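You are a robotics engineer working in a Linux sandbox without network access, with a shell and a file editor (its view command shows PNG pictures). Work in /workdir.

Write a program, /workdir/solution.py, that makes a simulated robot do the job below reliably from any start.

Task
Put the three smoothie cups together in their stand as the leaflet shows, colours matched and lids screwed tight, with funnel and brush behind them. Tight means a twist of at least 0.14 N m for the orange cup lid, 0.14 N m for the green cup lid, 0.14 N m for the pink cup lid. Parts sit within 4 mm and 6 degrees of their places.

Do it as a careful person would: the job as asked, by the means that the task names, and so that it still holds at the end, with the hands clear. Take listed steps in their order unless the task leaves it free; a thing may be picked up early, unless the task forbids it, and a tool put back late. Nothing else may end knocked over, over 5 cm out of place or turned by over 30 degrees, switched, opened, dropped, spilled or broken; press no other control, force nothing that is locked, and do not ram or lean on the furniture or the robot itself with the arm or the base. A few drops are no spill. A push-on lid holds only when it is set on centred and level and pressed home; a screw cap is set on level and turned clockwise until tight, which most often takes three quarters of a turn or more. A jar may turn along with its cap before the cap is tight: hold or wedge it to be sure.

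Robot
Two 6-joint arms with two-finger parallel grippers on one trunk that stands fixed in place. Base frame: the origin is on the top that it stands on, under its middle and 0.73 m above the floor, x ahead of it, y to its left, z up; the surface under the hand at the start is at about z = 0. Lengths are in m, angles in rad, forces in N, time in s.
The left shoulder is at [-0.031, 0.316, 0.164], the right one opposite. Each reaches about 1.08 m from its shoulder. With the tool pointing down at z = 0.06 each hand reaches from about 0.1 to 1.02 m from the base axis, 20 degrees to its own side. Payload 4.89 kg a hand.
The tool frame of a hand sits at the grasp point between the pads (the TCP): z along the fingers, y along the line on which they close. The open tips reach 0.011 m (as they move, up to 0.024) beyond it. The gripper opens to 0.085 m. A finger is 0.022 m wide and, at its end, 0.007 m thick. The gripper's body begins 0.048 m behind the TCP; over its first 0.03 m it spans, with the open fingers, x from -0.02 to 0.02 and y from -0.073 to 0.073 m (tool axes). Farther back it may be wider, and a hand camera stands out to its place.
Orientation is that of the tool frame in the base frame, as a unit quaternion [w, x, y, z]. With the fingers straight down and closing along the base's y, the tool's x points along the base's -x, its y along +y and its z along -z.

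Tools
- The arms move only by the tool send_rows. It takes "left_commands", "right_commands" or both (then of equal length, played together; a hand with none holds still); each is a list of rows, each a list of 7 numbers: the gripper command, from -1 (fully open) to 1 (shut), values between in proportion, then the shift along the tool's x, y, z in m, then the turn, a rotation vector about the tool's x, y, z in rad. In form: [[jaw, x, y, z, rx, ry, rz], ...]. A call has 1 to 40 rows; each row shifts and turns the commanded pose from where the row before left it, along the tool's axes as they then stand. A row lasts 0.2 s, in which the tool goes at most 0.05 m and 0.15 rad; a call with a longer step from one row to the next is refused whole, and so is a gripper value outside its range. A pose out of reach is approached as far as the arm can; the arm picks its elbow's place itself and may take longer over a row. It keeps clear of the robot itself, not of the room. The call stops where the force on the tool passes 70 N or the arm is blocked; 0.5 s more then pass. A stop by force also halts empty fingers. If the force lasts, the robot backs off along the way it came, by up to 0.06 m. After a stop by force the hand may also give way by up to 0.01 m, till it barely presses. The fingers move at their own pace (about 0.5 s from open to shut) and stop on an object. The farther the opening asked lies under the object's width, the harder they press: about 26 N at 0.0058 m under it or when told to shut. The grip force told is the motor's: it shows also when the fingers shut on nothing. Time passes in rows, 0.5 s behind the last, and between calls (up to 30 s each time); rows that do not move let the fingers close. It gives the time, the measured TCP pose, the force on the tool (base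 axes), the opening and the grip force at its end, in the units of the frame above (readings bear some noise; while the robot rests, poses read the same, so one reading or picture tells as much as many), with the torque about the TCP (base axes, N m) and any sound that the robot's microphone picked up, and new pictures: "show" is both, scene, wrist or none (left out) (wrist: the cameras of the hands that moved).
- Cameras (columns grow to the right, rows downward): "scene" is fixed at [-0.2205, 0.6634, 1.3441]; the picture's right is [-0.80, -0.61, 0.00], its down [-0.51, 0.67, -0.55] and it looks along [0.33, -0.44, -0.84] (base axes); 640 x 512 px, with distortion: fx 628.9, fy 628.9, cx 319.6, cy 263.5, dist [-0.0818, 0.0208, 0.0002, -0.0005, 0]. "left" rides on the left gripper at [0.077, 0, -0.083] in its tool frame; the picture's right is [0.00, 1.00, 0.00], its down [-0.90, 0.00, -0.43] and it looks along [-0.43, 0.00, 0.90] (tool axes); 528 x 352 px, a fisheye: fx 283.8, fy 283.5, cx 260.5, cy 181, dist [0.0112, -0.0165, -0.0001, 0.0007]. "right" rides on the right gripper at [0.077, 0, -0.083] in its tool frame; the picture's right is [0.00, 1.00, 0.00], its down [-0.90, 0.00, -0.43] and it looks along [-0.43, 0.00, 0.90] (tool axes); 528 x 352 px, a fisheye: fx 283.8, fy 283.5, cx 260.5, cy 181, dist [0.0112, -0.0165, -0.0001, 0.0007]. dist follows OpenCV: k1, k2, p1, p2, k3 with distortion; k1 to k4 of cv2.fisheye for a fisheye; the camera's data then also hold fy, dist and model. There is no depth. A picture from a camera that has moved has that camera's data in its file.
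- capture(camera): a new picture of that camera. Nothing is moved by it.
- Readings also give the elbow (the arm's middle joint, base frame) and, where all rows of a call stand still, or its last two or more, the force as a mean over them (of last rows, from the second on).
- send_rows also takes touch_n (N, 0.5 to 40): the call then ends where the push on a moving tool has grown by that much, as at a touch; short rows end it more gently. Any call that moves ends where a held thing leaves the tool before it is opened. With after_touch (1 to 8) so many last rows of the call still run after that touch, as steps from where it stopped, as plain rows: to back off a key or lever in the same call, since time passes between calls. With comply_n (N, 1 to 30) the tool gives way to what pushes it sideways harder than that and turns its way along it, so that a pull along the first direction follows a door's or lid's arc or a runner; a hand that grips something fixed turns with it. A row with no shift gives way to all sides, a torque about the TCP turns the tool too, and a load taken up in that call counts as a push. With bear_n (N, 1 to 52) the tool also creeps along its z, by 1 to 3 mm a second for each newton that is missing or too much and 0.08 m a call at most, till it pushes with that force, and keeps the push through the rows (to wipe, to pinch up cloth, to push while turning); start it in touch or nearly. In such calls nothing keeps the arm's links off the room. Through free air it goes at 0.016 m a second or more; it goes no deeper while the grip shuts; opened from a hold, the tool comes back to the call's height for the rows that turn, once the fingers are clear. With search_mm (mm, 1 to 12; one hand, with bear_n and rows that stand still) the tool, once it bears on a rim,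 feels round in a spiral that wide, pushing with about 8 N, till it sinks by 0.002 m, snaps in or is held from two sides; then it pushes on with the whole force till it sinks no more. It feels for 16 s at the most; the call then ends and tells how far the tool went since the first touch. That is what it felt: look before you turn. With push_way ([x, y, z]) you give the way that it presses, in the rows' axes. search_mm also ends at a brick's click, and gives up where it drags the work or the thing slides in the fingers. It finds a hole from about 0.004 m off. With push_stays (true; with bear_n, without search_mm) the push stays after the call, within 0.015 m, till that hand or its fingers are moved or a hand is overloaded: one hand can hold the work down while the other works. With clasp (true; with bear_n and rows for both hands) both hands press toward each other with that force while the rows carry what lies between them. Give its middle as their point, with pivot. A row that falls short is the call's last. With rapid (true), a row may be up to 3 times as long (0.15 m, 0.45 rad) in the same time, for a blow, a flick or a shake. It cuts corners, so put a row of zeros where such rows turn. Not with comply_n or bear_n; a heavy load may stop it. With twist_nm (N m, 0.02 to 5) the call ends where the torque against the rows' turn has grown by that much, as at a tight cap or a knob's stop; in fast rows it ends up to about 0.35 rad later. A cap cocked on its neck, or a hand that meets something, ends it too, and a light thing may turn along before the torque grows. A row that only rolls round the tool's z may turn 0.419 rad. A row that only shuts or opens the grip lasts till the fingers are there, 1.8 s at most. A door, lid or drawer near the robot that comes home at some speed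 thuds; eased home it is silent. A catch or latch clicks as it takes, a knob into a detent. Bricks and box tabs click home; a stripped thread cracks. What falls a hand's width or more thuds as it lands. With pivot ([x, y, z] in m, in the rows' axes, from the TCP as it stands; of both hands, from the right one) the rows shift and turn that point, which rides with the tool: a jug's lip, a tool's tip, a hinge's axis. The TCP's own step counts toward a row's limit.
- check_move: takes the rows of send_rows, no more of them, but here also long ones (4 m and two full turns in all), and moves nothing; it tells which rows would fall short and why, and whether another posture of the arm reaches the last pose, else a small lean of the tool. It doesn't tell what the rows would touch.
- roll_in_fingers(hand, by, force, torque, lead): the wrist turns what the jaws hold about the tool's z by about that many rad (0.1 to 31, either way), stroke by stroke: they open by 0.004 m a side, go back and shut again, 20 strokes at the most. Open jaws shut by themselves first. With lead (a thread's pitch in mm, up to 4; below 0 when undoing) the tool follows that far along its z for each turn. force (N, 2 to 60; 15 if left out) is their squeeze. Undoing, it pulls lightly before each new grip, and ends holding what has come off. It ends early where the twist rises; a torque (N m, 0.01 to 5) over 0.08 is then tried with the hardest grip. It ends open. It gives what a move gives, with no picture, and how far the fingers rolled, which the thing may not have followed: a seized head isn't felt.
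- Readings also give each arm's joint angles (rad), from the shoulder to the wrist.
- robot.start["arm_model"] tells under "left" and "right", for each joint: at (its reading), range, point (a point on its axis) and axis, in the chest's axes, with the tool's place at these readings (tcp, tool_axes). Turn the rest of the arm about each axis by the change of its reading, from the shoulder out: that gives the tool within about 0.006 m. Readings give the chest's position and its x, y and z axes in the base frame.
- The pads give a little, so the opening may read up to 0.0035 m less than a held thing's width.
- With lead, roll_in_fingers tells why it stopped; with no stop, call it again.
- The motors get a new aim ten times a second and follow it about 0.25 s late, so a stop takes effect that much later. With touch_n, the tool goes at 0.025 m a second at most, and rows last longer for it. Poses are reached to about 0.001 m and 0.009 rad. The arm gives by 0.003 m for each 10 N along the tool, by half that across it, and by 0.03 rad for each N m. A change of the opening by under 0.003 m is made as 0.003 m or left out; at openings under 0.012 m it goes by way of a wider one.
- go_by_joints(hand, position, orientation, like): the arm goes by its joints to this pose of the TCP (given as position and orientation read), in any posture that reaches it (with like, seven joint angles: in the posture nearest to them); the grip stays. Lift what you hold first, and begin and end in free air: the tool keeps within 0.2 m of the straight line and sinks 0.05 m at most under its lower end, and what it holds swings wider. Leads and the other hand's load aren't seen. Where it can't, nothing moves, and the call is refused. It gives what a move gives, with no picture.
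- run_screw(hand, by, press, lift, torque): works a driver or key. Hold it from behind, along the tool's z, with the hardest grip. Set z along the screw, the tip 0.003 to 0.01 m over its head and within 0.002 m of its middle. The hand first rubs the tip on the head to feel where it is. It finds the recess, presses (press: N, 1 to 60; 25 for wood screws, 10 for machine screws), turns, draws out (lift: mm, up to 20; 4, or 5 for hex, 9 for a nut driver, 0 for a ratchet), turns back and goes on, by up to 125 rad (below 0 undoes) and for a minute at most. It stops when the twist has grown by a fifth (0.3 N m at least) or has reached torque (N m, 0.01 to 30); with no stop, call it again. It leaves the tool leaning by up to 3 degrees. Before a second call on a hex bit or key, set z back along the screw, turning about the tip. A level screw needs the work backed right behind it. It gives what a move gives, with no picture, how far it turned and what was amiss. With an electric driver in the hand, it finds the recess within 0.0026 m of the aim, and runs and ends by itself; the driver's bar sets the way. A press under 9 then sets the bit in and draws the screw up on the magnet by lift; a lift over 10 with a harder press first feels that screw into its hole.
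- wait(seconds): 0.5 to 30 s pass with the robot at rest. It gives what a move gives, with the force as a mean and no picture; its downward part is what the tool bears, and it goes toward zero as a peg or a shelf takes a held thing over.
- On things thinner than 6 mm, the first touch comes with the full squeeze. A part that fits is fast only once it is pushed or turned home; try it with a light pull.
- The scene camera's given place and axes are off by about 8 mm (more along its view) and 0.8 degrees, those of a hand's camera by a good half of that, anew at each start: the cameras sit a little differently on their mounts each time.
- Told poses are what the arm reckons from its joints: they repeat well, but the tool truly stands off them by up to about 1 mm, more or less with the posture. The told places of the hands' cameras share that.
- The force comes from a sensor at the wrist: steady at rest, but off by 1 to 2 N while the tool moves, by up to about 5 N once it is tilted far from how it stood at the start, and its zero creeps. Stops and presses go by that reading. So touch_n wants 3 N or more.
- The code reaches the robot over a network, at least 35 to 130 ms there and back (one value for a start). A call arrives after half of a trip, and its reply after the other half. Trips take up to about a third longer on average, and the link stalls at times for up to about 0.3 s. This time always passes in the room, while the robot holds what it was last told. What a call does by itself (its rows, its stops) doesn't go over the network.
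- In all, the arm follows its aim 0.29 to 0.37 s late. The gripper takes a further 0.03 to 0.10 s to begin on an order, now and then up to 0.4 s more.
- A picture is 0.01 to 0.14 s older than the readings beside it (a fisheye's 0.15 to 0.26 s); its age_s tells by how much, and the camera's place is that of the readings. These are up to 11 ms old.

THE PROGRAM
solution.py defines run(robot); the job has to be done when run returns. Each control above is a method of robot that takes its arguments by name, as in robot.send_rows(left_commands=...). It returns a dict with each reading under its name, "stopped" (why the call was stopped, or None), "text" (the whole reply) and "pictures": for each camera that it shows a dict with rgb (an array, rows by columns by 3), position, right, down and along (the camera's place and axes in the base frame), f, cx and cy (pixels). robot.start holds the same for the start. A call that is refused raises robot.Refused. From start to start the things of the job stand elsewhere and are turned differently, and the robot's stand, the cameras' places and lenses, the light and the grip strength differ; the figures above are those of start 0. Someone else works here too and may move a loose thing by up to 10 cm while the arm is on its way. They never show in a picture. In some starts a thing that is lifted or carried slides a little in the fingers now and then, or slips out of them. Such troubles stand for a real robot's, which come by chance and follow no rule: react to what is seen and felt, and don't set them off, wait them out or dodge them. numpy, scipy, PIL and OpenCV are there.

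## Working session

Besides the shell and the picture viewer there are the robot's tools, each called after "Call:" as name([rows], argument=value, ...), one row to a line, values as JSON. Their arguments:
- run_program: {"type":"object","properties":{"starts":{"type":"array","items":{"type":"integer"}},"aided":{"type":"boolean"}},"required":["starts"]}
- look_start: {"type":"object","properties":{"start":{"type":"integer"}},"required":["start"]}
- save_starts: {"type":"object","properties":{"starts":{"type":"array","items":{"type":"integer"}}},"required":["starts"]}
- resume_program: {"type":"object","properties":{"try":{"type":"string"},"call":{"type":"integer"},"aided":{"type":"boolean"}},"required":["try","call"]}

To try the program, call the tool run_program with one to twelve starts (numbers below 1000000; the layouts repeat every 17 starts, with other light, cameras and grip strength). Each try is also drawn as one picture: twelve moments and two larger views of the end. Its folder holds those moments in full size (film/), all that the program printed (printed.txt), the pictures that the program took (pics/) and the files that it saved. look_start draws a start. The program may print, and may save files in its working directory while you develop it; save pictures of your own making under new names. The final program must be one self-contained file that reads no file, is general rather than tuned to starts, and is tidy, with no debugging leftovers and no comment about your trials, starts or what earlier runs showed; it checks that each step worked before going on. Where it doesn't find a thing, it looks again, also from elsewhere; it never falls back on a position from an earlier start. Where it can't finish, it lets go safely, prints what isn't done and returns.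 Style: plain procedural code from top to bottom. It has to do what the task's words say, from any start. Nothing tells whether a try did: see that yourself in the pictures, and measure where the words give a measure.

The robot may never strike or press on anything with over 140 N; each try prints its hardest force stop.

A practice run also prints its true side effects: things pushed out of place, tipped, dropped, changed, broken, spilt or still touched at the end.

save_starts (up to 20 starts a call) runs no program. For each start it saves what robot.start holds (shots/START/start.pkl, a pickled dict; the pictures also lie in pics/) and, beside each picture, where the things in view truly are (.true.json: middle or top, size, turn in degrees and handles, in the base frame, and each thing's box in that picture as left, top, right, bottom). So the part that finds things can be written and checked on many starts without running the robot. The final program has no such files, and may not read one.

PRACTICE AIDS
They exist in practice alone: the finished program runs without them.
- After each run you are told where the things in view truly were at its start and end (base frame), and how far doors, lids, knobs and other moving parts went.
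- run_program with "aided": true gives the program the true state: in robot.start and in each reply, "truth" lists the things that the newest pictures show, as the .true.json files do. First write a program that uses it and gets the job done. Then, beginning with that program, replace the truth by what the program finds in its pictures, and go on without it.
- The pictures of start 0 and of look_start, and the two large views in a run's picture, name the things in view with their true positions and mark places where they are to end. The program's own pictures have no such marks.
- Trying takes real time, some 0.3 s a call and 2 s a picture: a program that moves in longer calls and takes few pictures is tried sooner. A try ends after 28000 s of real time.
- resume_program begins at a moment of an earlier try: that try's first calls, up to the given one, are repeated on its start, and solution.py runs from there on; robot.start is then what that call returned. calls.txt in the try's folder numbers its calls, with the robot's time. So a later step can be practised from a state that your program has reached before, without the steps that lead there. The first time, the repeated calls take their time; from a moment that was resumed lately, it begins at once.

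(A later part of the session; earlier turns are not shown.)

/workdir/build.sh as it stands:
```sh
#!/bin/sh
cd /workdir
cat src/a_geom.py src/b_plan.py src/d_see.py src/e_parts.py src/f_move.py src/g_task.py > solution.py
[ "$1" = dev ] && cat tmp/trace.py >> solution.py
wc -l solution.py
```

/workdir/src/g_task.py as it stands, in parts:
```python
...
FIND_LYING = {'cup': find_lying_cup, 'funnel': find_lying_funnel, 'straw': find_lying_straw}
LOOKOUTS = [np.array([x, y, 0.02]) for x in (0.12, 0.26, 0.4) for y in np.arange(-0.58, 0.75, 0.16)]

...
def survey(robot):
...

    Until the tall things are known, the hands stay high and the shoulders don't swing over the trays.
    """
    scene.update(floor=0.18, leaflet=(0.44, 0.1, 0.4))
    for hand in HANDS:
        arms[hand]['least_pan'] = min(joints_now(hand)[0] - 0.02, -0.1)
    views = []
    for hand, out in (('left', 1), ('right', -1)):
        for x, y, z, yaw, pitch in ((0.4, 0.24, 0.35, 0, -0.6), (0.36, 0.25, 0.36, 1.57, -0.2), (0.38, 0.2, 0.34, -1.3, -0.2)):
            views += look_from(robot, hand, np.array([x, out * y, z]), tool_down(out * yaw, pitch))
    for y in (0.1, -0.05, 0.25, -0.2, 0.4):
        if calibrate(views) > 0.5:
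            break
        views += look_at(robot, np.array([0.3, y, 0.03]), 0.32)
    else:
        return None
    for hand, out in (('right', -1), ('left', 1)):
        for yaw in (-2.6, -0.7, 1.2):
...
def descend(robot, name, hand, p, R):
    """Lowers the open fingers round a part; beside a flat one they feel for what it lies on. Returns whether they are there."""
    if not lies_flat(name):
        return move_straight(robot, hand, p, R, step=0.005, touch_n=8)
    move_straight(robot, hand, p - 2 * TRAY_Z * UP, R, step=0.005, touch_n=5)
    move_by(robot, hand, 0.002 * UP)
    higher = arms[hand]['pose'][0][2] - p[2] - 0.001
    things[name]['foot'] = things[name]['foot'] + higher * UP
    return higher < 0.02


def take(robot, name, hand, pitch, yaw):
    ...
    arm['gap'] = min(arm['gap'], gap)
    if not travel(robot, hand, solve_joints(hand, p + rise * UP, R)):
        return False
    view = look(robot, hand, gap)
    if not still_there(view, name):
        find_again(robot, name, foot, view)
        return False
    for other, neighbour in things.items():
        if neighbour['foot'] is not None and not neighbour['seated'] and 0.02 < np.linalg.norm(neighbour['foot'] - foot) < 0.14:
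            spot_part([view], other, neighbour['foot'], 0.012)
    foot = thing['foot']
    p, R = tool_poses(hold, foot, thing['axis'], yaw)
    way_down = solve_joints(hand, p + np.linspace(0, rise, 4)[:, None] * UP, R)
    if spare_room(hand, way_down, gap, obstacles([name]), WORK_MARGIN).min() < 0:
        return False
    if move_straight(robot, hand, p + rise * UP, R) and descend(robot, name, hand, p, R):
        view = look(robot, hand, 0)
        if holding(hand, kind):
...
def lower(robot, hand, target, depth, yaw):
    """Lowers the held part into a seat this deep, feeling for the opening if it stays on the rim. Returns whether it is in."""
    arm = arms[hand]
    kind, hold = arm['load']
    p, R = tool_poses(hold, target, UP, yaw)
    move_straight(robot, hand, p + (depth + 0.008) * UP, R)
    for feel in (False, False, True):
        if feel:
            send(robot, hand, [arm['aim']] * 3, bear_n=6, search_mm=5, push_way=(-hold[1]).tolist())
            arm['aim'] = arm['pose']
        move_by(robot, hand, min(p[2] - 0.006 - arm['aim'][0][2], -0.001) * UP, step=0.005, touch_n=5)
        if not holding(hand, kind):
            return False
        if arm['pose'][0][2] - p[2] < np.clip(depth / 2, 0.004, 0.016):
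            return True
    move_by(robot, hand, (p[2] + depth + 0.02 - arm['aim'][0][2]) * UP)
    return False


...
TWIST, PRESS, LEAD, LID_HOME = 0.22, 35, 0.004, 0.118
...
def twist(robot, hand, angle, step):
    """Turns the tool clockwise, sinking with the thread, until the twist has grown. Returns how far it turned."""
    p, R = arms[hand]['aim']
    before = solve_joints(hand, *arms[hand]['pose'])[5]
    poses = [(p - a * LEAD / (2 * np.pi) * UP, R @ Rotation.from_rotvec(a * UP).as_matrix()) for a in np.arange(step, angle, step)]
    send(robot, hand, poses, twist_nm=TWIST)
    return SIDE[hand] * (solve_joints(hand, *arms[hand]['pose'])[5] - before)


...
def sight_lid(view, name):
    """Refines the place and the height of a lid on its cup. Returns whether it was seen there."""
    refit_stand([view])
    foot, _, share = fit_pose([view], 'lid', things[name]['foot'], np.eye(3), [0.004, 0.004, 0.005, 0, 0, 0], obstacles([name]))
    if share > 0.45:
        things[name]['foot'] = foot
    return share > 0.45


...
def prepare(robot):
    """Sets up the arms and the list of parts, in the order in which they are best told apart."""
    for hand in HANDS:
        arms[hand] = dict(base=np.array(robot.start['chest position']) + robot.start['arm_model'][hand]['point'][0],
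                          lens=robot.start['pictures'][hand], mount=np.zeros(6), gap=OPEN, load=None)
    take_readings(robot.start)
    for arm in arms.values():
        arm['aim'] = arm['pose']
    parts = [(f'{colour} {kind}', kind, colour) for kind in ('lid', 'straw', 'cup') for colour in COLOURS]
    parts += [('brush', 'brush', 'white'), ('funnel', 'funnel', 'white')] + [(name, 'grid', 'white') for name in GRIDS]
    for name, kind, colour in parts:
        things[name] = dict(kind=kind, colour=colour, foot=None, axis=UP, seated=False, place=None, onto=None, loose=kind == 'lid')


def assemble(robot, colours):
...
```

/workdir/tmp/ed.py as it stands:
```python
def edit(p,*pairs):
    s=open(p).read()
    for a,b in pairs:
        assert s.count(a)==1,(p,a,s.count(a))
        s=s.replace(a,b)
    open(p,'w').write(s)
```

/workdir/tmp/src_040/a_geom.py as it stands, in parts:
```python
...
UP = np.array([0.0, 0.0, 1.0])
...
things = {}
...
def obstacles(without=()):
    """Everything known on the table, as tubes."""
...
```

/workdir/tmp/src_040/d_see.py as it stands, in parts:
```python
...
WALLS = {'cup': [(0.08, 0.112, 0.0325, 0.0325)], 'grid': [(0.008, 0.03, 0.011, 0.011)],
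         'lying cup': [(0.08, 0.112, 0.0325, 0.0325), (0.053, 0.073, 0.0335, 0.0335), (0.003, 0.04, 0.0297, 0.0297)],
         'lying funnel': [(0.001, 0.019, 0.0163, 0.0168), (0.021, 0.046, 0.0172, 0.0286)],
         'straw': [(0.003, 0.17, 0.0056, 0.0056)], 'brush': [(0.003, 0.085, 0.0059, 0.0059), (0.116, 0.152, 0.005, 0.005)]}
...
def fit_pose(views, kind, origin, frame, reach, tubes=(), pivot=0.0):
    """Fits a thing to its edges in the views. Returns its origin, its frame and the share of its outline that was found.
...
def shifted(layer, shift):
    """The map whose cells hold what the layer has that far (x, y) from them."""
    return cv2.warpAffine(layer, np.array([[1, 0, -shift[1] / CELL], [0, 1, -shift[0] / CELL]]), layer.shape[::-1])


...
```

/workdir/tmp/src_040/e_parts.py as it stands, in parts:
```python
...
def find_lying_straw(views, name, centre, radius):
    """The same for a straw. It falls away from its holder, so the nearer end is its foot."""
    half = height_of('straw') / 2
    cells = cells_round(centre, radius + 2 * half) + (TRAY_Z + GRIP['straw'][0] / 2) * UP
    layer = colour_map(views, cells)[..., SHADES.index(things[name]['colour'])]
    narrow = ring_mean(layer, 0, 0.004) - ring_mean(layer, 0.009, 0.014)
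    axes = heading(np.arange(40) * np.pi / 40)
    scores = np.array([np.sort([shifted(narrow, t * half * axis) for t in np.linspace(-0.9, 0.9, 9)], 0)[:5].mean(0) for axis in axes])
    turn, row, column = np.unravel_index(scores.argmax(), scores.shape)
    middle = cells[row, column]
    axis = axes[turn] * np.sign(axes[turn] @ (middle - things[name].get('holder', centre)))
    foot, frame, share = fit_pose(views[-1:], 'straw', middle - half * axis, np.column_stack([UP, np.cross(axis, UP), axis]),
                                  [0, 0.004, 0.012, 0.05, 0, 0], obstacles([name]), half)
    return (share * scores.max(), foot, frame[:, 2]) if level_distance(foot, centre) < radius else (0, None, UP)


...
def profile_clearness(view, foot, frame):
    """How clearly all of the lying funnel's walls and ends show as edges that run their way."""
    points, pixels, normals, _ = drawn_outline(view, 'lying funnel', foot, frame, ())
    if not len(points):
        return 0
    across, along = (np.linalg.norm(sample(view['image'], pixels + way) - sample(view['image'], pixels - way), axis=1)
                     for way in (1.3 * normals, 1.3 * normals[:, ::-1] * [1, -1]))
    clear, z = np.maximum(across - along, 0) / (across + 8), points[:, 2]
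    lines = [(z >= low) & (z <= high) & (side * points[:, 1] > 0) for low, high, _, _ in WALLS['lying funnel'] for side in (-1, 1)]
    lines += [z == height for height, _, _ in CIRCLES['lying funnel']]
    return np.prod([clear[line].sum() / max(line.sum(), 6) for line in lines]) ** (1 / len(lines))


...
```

```bash
cd /workdir && ./build.sh && cat src/d_see.py && awk 'length>125{print FILENAME": "FNR": "length}' src/*.py; python3 -m pyflakes solution.py 2>&1 | head; grep -n "truth\|open(\|pickle\|print(" solution.py; python3 - <<'E'
import re,ast
s=open('/workdir/solution.py').read()
t=ast.parse(s)
names=[n.name for n in t.body if isinstance(n,ast.FunctionDef)]
for n in t.body:
    if isinstance(n,ast.Assign):
        for x in n.targets:
            names+=[y.id for y in ast.walk(x) if isinstance(y,ast.Name)]
print('unused',[n for n in names if len(re.findall(r'\b'+n+r'\b',s))<2])
print('dups',[n for n in set(names) if names.count(n)>1])
for f in t.body:
    if isinstance(f,ast.FunctionDef):
        used={x.id for x in ast.walk(f) if isinstance(x,ast.Name) and isinstance(x.ctx,ast.Load)}
        st={x.id for x in ast.walk(f) if isinstance(x,ast.Name) and isinstance(x.ctx,ast.Store)}|{a.arg for a in f.args.args}
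        if st-used-{'_'}: print(f.name,st-used-{'_'})
E
```

```text
1669 solution.py


# ---------------------------------------------------------------- cameras

CAMERA_AT = np.array([0.077, 0, -0.083])
CAMERA_AXES = Rotation.from_euler('zy', [np.pi / 2, -np.arcsin(0.43)]).as_matrix()


def view_from(hand, p, R):
    """The view that a hand's camera has with the tool at this pose, as yet without a picture."""
    balls = arm_balls(hand, solve_joints(hand, p, R), arms[hand]['opening']), other_arm_balls(hand)
    load = []
    if arms[hand]['load']:
        kind, (foot, axis) = arms[hand]['load']
        load = part_tubes(kind, p + R @ foot, R @ axis)
    return dict(hand=hand, p=p, R=R, balls=[np.concatenate(part) for part in zip(*balls)], load=load)


def make_view(hand, picture):
    axes = Rotation.from_matrix(np.column_stack([picture[key] for key in ('right', 'down', 'along')])).as_matrix()
    view = view_from(hand, arms[hand]['pose'][0], axes @ CAMERA_AXES.T)
    view['image'] = cv2.GaussianBlur(picture['rgb'].astype(np.float32), (0, 0), 0.6)
    view['colours'] = colour_shares(view['image'])
    return view


def ramp(x, low, high):
    return np.clip((x - low) / (high - low), 0, 1)


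def colour_shares(image):
    """How orange, green, pink and white each pixel is, from 0 to 1."""
    red, blue = (np.log((image[..., i] + 8) / (image[..., 1] + 8)) for i in (0, 2))
    light = image.mean(-1) / np.median(image)
    return np.stack([ramp(red, 0.33, 0.5) * ramp(blue, 0, -0.2), ramp(red, -0.05, -0.25) * ramp(blue, -0.1, -0.3),
                     ramp(red, 0.25, 0.45) * ramp(blue, 0, 0.15),
                     ramp(np.hypot(red, blue), 0.24, 0.12) * ramp(light, 0.7, 1.1)], -1).astype(np.float32)


def camera_of(view, mount=None):
    """The camera's place and axes; mount is how far it sits off its nominal place on the hand."""
    mount = arms[view['hand']]['mount'] if mount is None else mount
    axes = view['R'] @ CAMERA_AXES
    return view['p'] + view['R'] @ CAMERA_AT + axes @ mount[:3], axes @ Rotation.from_rotvec(mount[3:]).as_matrix()


def project(view, points, mount=None):
    lens = arms[view['hand']]['lens']
    place, axes = camera_of(view, mount)
    ray = (points - place) @ axes
    across = np.hypot(ray[..., 0], ray[..., 1]) + 1e-9
    angle = np.minimum(np.arctan2(across, ray[..., 2]), 1.6)
    bent = angle * np.polyval([*lens['dist'][::-1], 1], angle ** 2)
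    return ray[..., :2] * (bent / across)[..., None] * [lens['f'], lens['fy']] + [lens['cx'], lens['cy']]


def sample(image, pixels, how=cv2.INTER_LINEAR):
    return cv2.remap(image, np.array(pixels, np.float32, ndmin=3), None, how).reshape(pixels.shape[:-1] + image.shape[2:])


def arm_depth(view):
    """For each pixel, how far the camera sees before an arm is in the way."""
    place, axes = camera_of(view)
    lens = arms[view['hand']]['lens']
    depth = np.zeros(lens['rgb'].shape[:2], np.float32)
    cv2.circle(depth, (int(lens['cx']), int(lens['cy'])), int(1.05 * lens['f']), 9.0, -1)
    centres, radii = view['balls']
    distance = np.linalg.norm(centres - place, axis=1)
    for i in np.argsort(-distance):
        if (centres[i] - place) @ axes[:, 2] > 0 and distance[i] > radii[i] + 0.02:
            rim = (radii[i] + 0.002) * heading(np.arange(12) * np.pi / 6) @ upright_frame(unit(centres[i] - place)).T
            cv2.fillConvexPoly(depth, project(view, centres[i] + rim).astype(np.int32), distance[i] - radii[i])
    depth[:4], depth[-4:], depth[:, :4], depth[:, -4:] = 0, 0, 0, 0
    return depth


def in_sight(view, points, pixels):
    """Whether these points are inside the picture and not behind an arm."""
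    if 'depth' not in view:
        view['depth'] = arm_depth(view)
    return sample(view['depth'], pixels, cv2.INTER_NEAREST) > np.linalg.norm(points - camera_of(view)[0], axis=-1)


def hidden(eye, points, tubes):
    """Whether the line of sight from the eye to each point runs through one of the tubes."""
    steps = np.minimum(0.002 * np.cumsum(1.12 ** np.arange(22))[:, None], np.linalg.norm(eye - points, axis=1))
    return (tube_distance(points + steps[..., None] * unit(eye - points), tubes) < -0.0004).any(0)


def visible(view, points, tubes):
    return in_sight(view, points, project(view, points)) & ~hidden(camera_of(view)[0], points, [*tubes, *view['load']])


# ---------------------------------------------------------------- fitting outlines

# Edges: circles (height, radius, shade) and walls (from height, to height, and the radius at each).
# The shade is 1 where the inside is lighter than the outside, -1 where it is darker, 0 where that depends.
CIRCLES = {'cup': [(0.115, 0.033, 0), (0.115, 0.03, -1), (0.0915, 0.0255, -1), (0.001, 0.029, 0)],
           'lying cup': [(0.115, 0.033, 0), (0.075, 0.0335, 0), (0.051, 0.0335, 0), (0.012, 0.0292, 0), (0.001, 0.029, 0)],
           'grid': [(0.004, 0.0285, 1), (0.004, 0.0234, -1), (0.032, 0.011, 0), (0.0313, 0.0077, -1)],
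           'lid': [(0.0383, 0.0216, 0), (0.0362, 0.0061, -1), (0.0162, 0.037, 0), (0.002, 0.037, 0)],
           'funnel': [(0.054, 0.029, 0), (0.054, 0.026, -1)],
           'lying funnel': [(0.054, 0.029, 0), (0, 0.0163, 0)],
           'straw': [(0.172, 0.0055, 0), (0.172, 0.004, -1), (0, 0.0055, 0)],
           'brush': [(0.154, 0.005, 0), (0.1142, 0.005, 1), (0, 0.0058, 0)],
           'holder': [(0.045, 0.011, 1), (0.045, 0.0063, -1), (0.003, 0.016, 1)],
           'ring': [(0.041, 0.038, 1), (0.041, 0.0302, -1)], 'dot': [(0.0154, 0.0072, 0)],
           'peg': [(0.042, 0.0131, 1)], 'socket': [(0.051, 0.014, 1), (0.051, 0.0064, -1)]}
WALLS = {'cup': [(0.08, 0.112, 0.0325, 0.0325)], 'grid': [(0.008, 0.03, 0.011, 0.011)],
         'lying cup': [(0.08, 0.112, 0.0325, 0.0325), (0.053, 0.073, 0.0335, 0.0335), (0.003, 0.04, 0.0297, 0.0297)],
         'lying funnel': [(0.001, 0.019, 0.0163, 0.0168), (0.021, 0.046, 0.0172, 0.0286)],
         'straw': [(0.003, 0.17, 0.0056, 0.0056)], 'brush': [(0.003, 0.085, 0.0059, 0.0059), (0.116, 0.152, 0.005, 0.005)]}
DOTS = tuple((along, -0.065) for along, _ in RINGS)
ON_STAND = [('ring', at) for at in RINGS] + [('dot', at) for at in DOTS] + [('peg', PEG), ('socket', SOCKET)]


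def outline_of(kind, eye):
    """The edges of a part or of the stand that show from this eye, in the thing's own frame.

    Each row holds a point, the edge's direction, the outward direction and the shade.
    """
    rows = []
    for piece, (u, v) in ON_STAND if kind == 'stand' else [(kind, (0, 0))]:
        for z, radius, shade in CIRCLES[piece]:
            out = heading(np.linspace(0, 2 * np.pi, int(26 + 900 * radius), endpoint=False))
            rows.append(np.column_stack([[v, u, z] + radius * out, np.cross(UP, out), out, np.full(len(out), shade)]))
    for low, high, narrow, wide in WALLS.get(kind, ()):
        cosine = (narrow + (wide - narrow) * (eye[2] - low) / (high - low)) / (np.hypot(*eye[:2]) + 1e-9)
        for side in (-1, 1) if abs(cosine) < 0.67 else ():
            out = heading(np.arctan2(eye[1], eye[0]) + side * np.arccos(cosine))
            start, end = narrow * out + low * UP, wide * out + high * UP
            rows.append(np.hstack([np.linspace(start, end, 10), np.tile([*unit(end - start), *out, 0], (10, 1))]))
    rows = np.vstack(rows)
    return rows[~hidden(eye, rows[:, :3], stand_tubes((0, 0, 0)) if kind == 'stand' else part_tubes(kind, 0 * UP))]


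def drawn_outline(view, kind, origin, frame, tubes):
    """The visible points of a thing at this pose: in its own frame, in pixels, their outward normals and shades."""
    outline = outline_of(kind, (camera_of(view)[0] - origin) @ frame)
    outline = outline[visible(view, origin + outline[:, :3] @ frame.T, tubes)]
    points, tangents, outward = (outline[:, i:i + 3] @ frame.T for i in (0, 3, 6))
    pixels = project(view, origin + points)
    normals = unit(project(view, origin + points + 1e-4 * tangents) - pixels)[:, ::-1] * [1, -1]
    normals *= np.sign(np.sum(normals * (project(view, origin + points + 1e-4 * outward) - pixels), 1))[:, None]
    return outline[:, :3], pixels, normals, outline[:, 9]


def find_edges(view, kind, origin, frame, span, tubes=()):
    """The outline's points that have an edge within span pixels, those edges' pixels and normals, and the number tried."""
    points, pixels, normals, shades = drawn_outline(view, kind, origin, frame, tubes)
    if not len(points):
        return points, pixels, normals, 0
    offsets = np.arange(-span - 0.75, span + 0.8, 0.25)
    across = pixels[:, None] + offsets[:, None] * normals[:, None]
    profile = sum(sample(view['image'], across + side * normals[:, None, ::-1] * [1, -1], cv2.INTER_CUBIC)
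                  for side in (-1, 0, 1)) / 3
    step, offsets = profile[:, :-4] - profile[:, 4:], offsets[3:-3]
    strength = np.linalg.norm(step, axis=2) * (shades[:, None] * step.sum(2) >= 0)
    before, peak, after = strength[:, :-2], strength[:, 1:-1], strength[:, 2:]
    rating = peak * (peak > before) * (peak >= after) * np.exp(-0.5 * (offsets / span) ** 2)
    best = np.arange(len(points)), rating.argmax(1)
    offset = offsets[best[1]] + 0.125 * (before - after)[best] / np.minimum((before - 2 * peak + after)[best], -1e-6)
    found = rating[best] > 4
    return points[found], (pixels + offset[:, None] * normals)[found], normals[found], len(points)


def misses(view, edges, origin, frame, mount=None):
    """How many pixels each edge lies off the outline at this pose."""
    points, pixels, normals, _ = edges
    return np.sum((project(view, origin + points @ frame.T, mount) - pixels) * normals, 1)


def robust_fit(errors, start, spread, span):
    """The values near start, within about their spread, that make most of the pixel errors small."""
    free = np.diag(spread)[:, spread > 0]

    def cost(x):
        e = errors(free @ x) / max(0.4, 0.25 * span)
        return np.concatenate([np.sign(e) * np.sqrt(np.log1p(e ** 2)), 2 * x])

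    return free @ least_squares(cost, start[spread > 0] / spread[spread > 0], max_nfev=12, xtol=1e-3).x


def edge_support(view, kind, origins, frames, tubes):
    """For each of many poses near the first, the summed clearness of the edges along the outline, and its length."""
    points, _, normals, shades = drawn_outline(view, kind, origins[0], frames[0], tubes)
    if not len(points):
        return np.zeros((2, len(origins)))
    points = origins[:, None] + points @ np.swapaxes(frames, 1, 2)
    pixels = project(view, points)
    step = sample(view['image'], pixels - 1.3 * normals) - sample(view['image'], pixels + 1.3 * normals)
    strength = np.linalg.norm(step, axis=2) * (shades * step.sum(2) >= 0)
    seen = in_sight(view, points, pixels)
    return np.array([np.sum(seen * strength / (strength + 20), 1), seen.sum(1)])


def fit_pose(views, kind, origin, frame, reach, tubes=(), pivot=0.0):
    """Fits a thing to its edges in the views. Returns its origin, its frame and the share of its outline that was found.

    The reach is how far it may have shifted along its own axes, and turned about them at the height of the pivot.
    """
    reach, pivot = np.array(reach, float), pivot * UP

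    def pose(x):
        turned = frame @ Rotation.from_rotvec(x[..., 3:]).as_matrix()
        return origin + x[..., :3] @ frame.T + (frame - turned) @ pivot, turned

    def refine(x):
        def errors(x):
            return np.concatenate([misses(view, e, *pose(x)) for view, e in zip(views, edges)])

        for span in (3, 2, 1.5):
            edges = [find_edges(view, kind, *pose(x), span, tubes) for view in views]
            x = robust_fit(errors, x, reach, span)
        return x, np.sum(np.abs(errors(x)) < 0.9) / max(sum(e[3] for e in edges), 20)

    height, length = (0, 0.13) if kind == 'stand' else (height_of(kind), max(height_of(kind), 0.05))
    step = 0.007 * min(np.linalg.norm(camera_of(view)[0] - origin - 0.7 * height * frame[:, 2]) for view in views)
    counts = (reach * np.repeat([1, length], 3) / step).astype(int)
    while np.prod(2 * counts + 1) > 9000:
        counts[counts.argmax()] -= 1
    trials = np.stack(np.meshgrid(*[np.arange(-n, n + 1) * r / max(n, 1) for n, r in zip(counts, reach)]), -1).reshape(-1, 6)
    trials = np.vstack([np.zeros(6), trials])
    support, seen = sum(edge_support(view, kind, *pose(trials), tubes) for view in views)
    near, far = refine(trials[0]), refine(trials[np.argmax(support / (seen + 0.2 * seen[0] + 1))])
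    x, share = far if far[1] > near[1] + 0.05 else near
    return (*pose(x), share)


# ---------------------------------------------------------------- the stand

CELL = 0.002


def table_cells(x_range, y_range):
    return np.stack(np.meshgrid(np.arange(*x_range, CELL), np.arange(*y_range, CELL), [0.0], indexing='ij'), -1)[:, :, 0]


def stand_pose(stand):
    return np.array([stand[0], stand[1], 0]), Rotation.from_euler('z', stand[2]).as_matrix()


def shifted(layer, shift):
    """The map whose cells hold what the layer has that far (x, y) from them."""
    return cv2.warpAffine(layer, np.array([[1, 0, -shift[1] / CELL], [0, 1, -shift[0] / CELL]]), layer.shape[::-1])


def rim_map(view, cells, piece):
    """For each cell, how clearly the picture shows the rim of a ring or of the socket above it."""
    points = cells + CIRCLES[piece][0][0] * UP
    pixels = project(view, points)
    light = np.log(sample(view['image'], pixels).sum(-1) + 30)
    slope = np.stack(np.gradient(light), -1) * cv2.erode(in_sight(view, points, pixels).astype(np.uint8), None)[..., None]
    slope /= np.linalg.norm(slope, axis=-1, keepdims=True) + 0.03
    offsets = np.stack(np.mgrid[-22:23, -22:23], -1) * CELL
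    distance = np.linalg.norm(offsets, axis=-1) + 1e-9
    score = 0
    for _, radius, shade in CIRCLES[piece]:
        weight = np.exp(-0.5 * ((distance - radius) / 0.0015) ** 2)
        kernel = -shade * offsets * (weight / weight.sum() / distance)[..., None]
        score = score + sum(cv2.filter2D(slope[..., i], -1, kernel[..., i]) for i in range(2)) / 2
    return cv2.dilate(score, None)


def spot_stand(view):
    """How clearly one picture shows the empty stand, and where (x, y, angle)."""
    cells = table_cells((0.05, 0.6), (-0.5, 0.6))
    layers = [rim_map(view, cells, 'ring')] * 3 + [cv2.dilate(rim_map(view, cells, 'socket'), None)]
    best = 0, None
    for angle in np.arange(120) * np.pi / 60:
        score = sum(shifted(layer, on_stand(at, 0, (0, 0, angle))) for layer, at in zip(layers, (*RINGS, SOCKET))) / 4
        score = cv2.GaussianBlur(score, (0, 0), 1)
        if score.max() > best[0]:
            best = score.max(), np.array([*cells.reshape(-1, 3)[score.argmax(), :2], angle])
    return best


def calibrate(views):
    """Finds the stand and how each camera sits on its hand. Returns the share of the stand's outline that fits."""
    for view in views:
        if 'stand' not in view:
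            view['stand'] = spot_stand(view)
    views = sorted((view for view in views if view['stand'][0] > 0.38), key=lambda view: -view['stand'][0])
    if not views:
        return 0
    first = views[0]['stand'][1]
    views = [view for view in views if np.linalg.norm(view['stand'][1][:2] - first[:2]) < 0.05]
    spread = np.array([0.1, 0.1, 0.4] + [0.012, 0.012, 0.012, 0.02, 0.02, 0.02] * 2)

    def errors(x):
        mounts = dict(zip(HANDS, (x[3:9], x[9:])))
        return np.concatenate([misses(view, e, *stand_pose(first + x[:3]), mounts[view['hand']])
                               for view, e in zip(views, edges)])

    edges, x = [], np.zeros(15)
    for view in views:
        points, pixels, normals, _ = drawn_outline(view, 'stand', *stand_pose(view['stand'][1]), ())
        edges.append((points, pixels, normals, len(points)))
    for span in (20, 4, 2.5, 1.5, 1.5):
        x = robust_fit(errors, x, spread, span)
        arms['left']['mount'], arms['right']['mount'] = x[3:9], x[9:]
        edges = [find_edges(view, 'stand', *stand_pose(first + x[:3]), min(span, 4)) for view in views]
    for view in views:
        del view['depth']
    scene['stand'] = first + x[:3]
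    return np.sum(np.abs(errors(x)) < 0.7) / sum(e[3] for e in edges)
src/e_parts.py: 114: 135
src/e_parts.py: 150: 131
src/g_task.py: 66: 127
src/g_task.py: 127: 128
src/g_task.py: 151: 128
src/g_task.py: 206: 127
src/g_task.py: 398: 131
src/g_task.py: 437: 128
src/g_task.py: 456: 131
python3.13: No module named pyflakes
1661:        print('A move was refused:', refusal)
1669:    print('Not done: ' + ', '.join(undone) if undone else 'All parts are in place and the lids are tight.')
unused []
dups ['BODY']
profile_map {'score'}
```

```bash
cd /workdir && python3 - <<'E'
import sys; sys.path.insert(0,'tmp')
from ed import edit
edit('src/e_parts.py',
("    scores = np.array([np.sort([shifted(narrow, t * half * axis) for t in np.linspace(-0.9, 0.9, 9)], 0)[:5].mean(0) for axis in axes])\n",
 "    stations = half * np.linspace(-0.9, 0.9, 9)\n    scores = np.array([np.sort([shifted(narrow, along * axis) for along in stations], 0)[:5].mean(0) for axis in axes])\n"),
("    lines = [(z >= low) & (z <= high) & (side * points[:, 1] > 0) for low, high, _, _ in WALLS['lying funnel'] for side in (-1, 1)]\n",
 "    lines = [(z >= low) & (z <= high) & (side * points[:, 1] > 0)\n             for low, high, _, _ in WALLS['lying funnel'] for side in (-1, 1)]\n"))
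edit('src/g_task.py',
("        for x, y, z, yaw, pitch in ((0.4, 0.24, 0.35, 0, -0.6), (0.36, 0.25, 0.36, 1.57, -0.2), (0.38, 0.2, 0.34, -1.3, -0.2)):\n",
 "        for x, y, z, yaw, pitch in OVERVIEWS:\n"),
("LOOKOUTS = [","# The left hand's first poses (x, y, z, yaw, pitch); the right hand's are their mirror image.\nOVERVIEWS = ((0.4, 0.24, 0.35, 0, -0.6), (0.36, 0.25, 0.36, 1.57, -0.2), (0.38, 0.2, 0.34, -1.3, -0.2))\nLOOKOUTS = ["),
('"""Lowers the open fingers round a part; beside a flat one they feel for what it lies on. Returns whether they are there."""',
 '"""Lowers the open fingers round a part, down to a touch if it lies flat. Returns whether they got there."""'),
("        if neighbour['foot'] is not None and not neighbour['seated'] and 0.02 < np.linalg.norm(neighbour['foot'] - foot) < 0.14:\n",
 "        waiting = neighbour['foot'] is not None and not neighbour['seated']\n        if waiting and 0.02 < np.linalg.norm(neighbour['foot'] - foot) < 0.14:\n"),
('"""Lowers the held part into a seat this deep, feeling for the opening if it stays on the rim. Returns whether it is in."""',
 '"""Lowers the held part into a seat this deep, feeling round if it stays on the rim. Returns whether it is in."""'),
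("    poses = [(p - a * LEAD / (2 * np.pi) * UP, R @ Rotation.from_rotvec(a * UP).as_matrix()) for a in np.arange(step, angle, step)]\n",
 "    poses = [(p - a * LEAD / (2 * np.pi) * UP, R @ Rotation.from_rotvec(a * UP).as_matrix())\n             for a in np.arange(step, angle, step)]\n"),
("    foot, _, share = fit_pose([view], 'lid', things[name]['foot'], np.eye(3), [0.004, 0.004, 0.005, 0, 0, 0], obstacles([name]))\n",
 "    reach = [0.004, 0.004, 0.005, 0, 0, 0]\n    foot, _, share = fit_pose([view], 'lid', things[name]['foot'], np.eye(3), reach, obstacles([name]))\n"),
("        things[name] = dict(kind=kind, colour=colour, foot=None, axis=UP, seated=False, place=None, onto=None, loose=kind == 'lid')\n",
 "        things[name] = dict(kind=kind, colour=colour, foot=None, axis=UP, seated=False, place=None, onto=None,\n                            loose=kind == 'lid')\n"))
E
awk 'length>125{print FILENAME": "FNR": "length}' src/*.py; ./build.sh; OMP_NUM_THREADS=1 timeout 300 python3 tmp/fake.py 0 14; OMP_NUM_THREADS=1 timeout 100 python3 tmp/t_str1.py | head -4; ls pics tmp/*.png | head -60
```

```text
1677 solution.py
0 18s survey views 12 OK t 554 calls 367 views 89  
14 20s survey views 17 OK t 639 calls 418 views 102  
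2 (np.float64(0.4897151979118102), array([ 0.277 , -0.0226,  0.0105]), array([ 0.967 , -0.2548,  0.    ])) [ 0.3601 -0.0445  0.0105] 0.7
3 (np.float64(0.5249869065605853), array([ 0.2771, -0.0225,  0.0105]), array([ 0.9673, -0.2537,  0.    ])) [ 0.3603 -0.0443  0.0105] 0.6
4 (np.float64(0.46620906872197876), array([ 0.2776, -0.0224,  0.0105]), array([ 0.9675, -0.2528,  0.    ])) [ 0.3608 -0.0441  0.0105] 0.6
5 (np.float64(0.5062065664247138), array([ 0.2771, -0.0223,  0.0105]), array([ 0.9672, -0.2539,  0.    ])) [ 0.3603 -0.0441  0.0105] 0.5
tmp/a.png
tmp/arm.png
tmp/b.png
tmp/br.png
tmp/fun_a.png
tmp/fun_b.png
tmp/fun_c.png
tmp/fun_d.png
tmp/lying.png
tmp/lying2.png
tmp/mast.png
tmp/s1.png
tmp/sheet.png
tmp/v.png

pics:
```

```bash
cd /workdir && ./build.sh && rm -rf tmp/src_041 && cp -r src tmp/src_041 && cp solution.py tmp/solution_041.py && md5sum solution.py && tail -22 solution.py && grep -c "truth\|pickle\|open(" solution.py
```

```text
1677 solution.py
c566a31db2a9731d7d5cd7f99e04ddab  solution.py
    for name, thing in things.items():
        if thing['seated'] and thing['kind'] not in ('cup', 'grid'):
            thing['seated'] = check_seated(robot, name, views)


def run(robot):
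    prepare(robot)
    try:
        colours = survey(robot)
        if colours:
            assemble(robot, colours)
            inspect(robot)
    except robot.Refused as refusal:
        print('A move was refused:', refusal)
        for hand in HANDS:
            if arms[hand]['load']:
                lower_to_touch(robot, hand)
                release(robot, hand)
    withdraw(robot)
    undone = [f'{name} not in place' for name, thing in things.items() if not thing['seated']]
    undone += [f'{name} not tight' for name, thing in things.items() if thing['loose']]
    print('Not done: ' + ', '.join(undone) if undone else 'All parts are in place and the lids are tight.')
0
```

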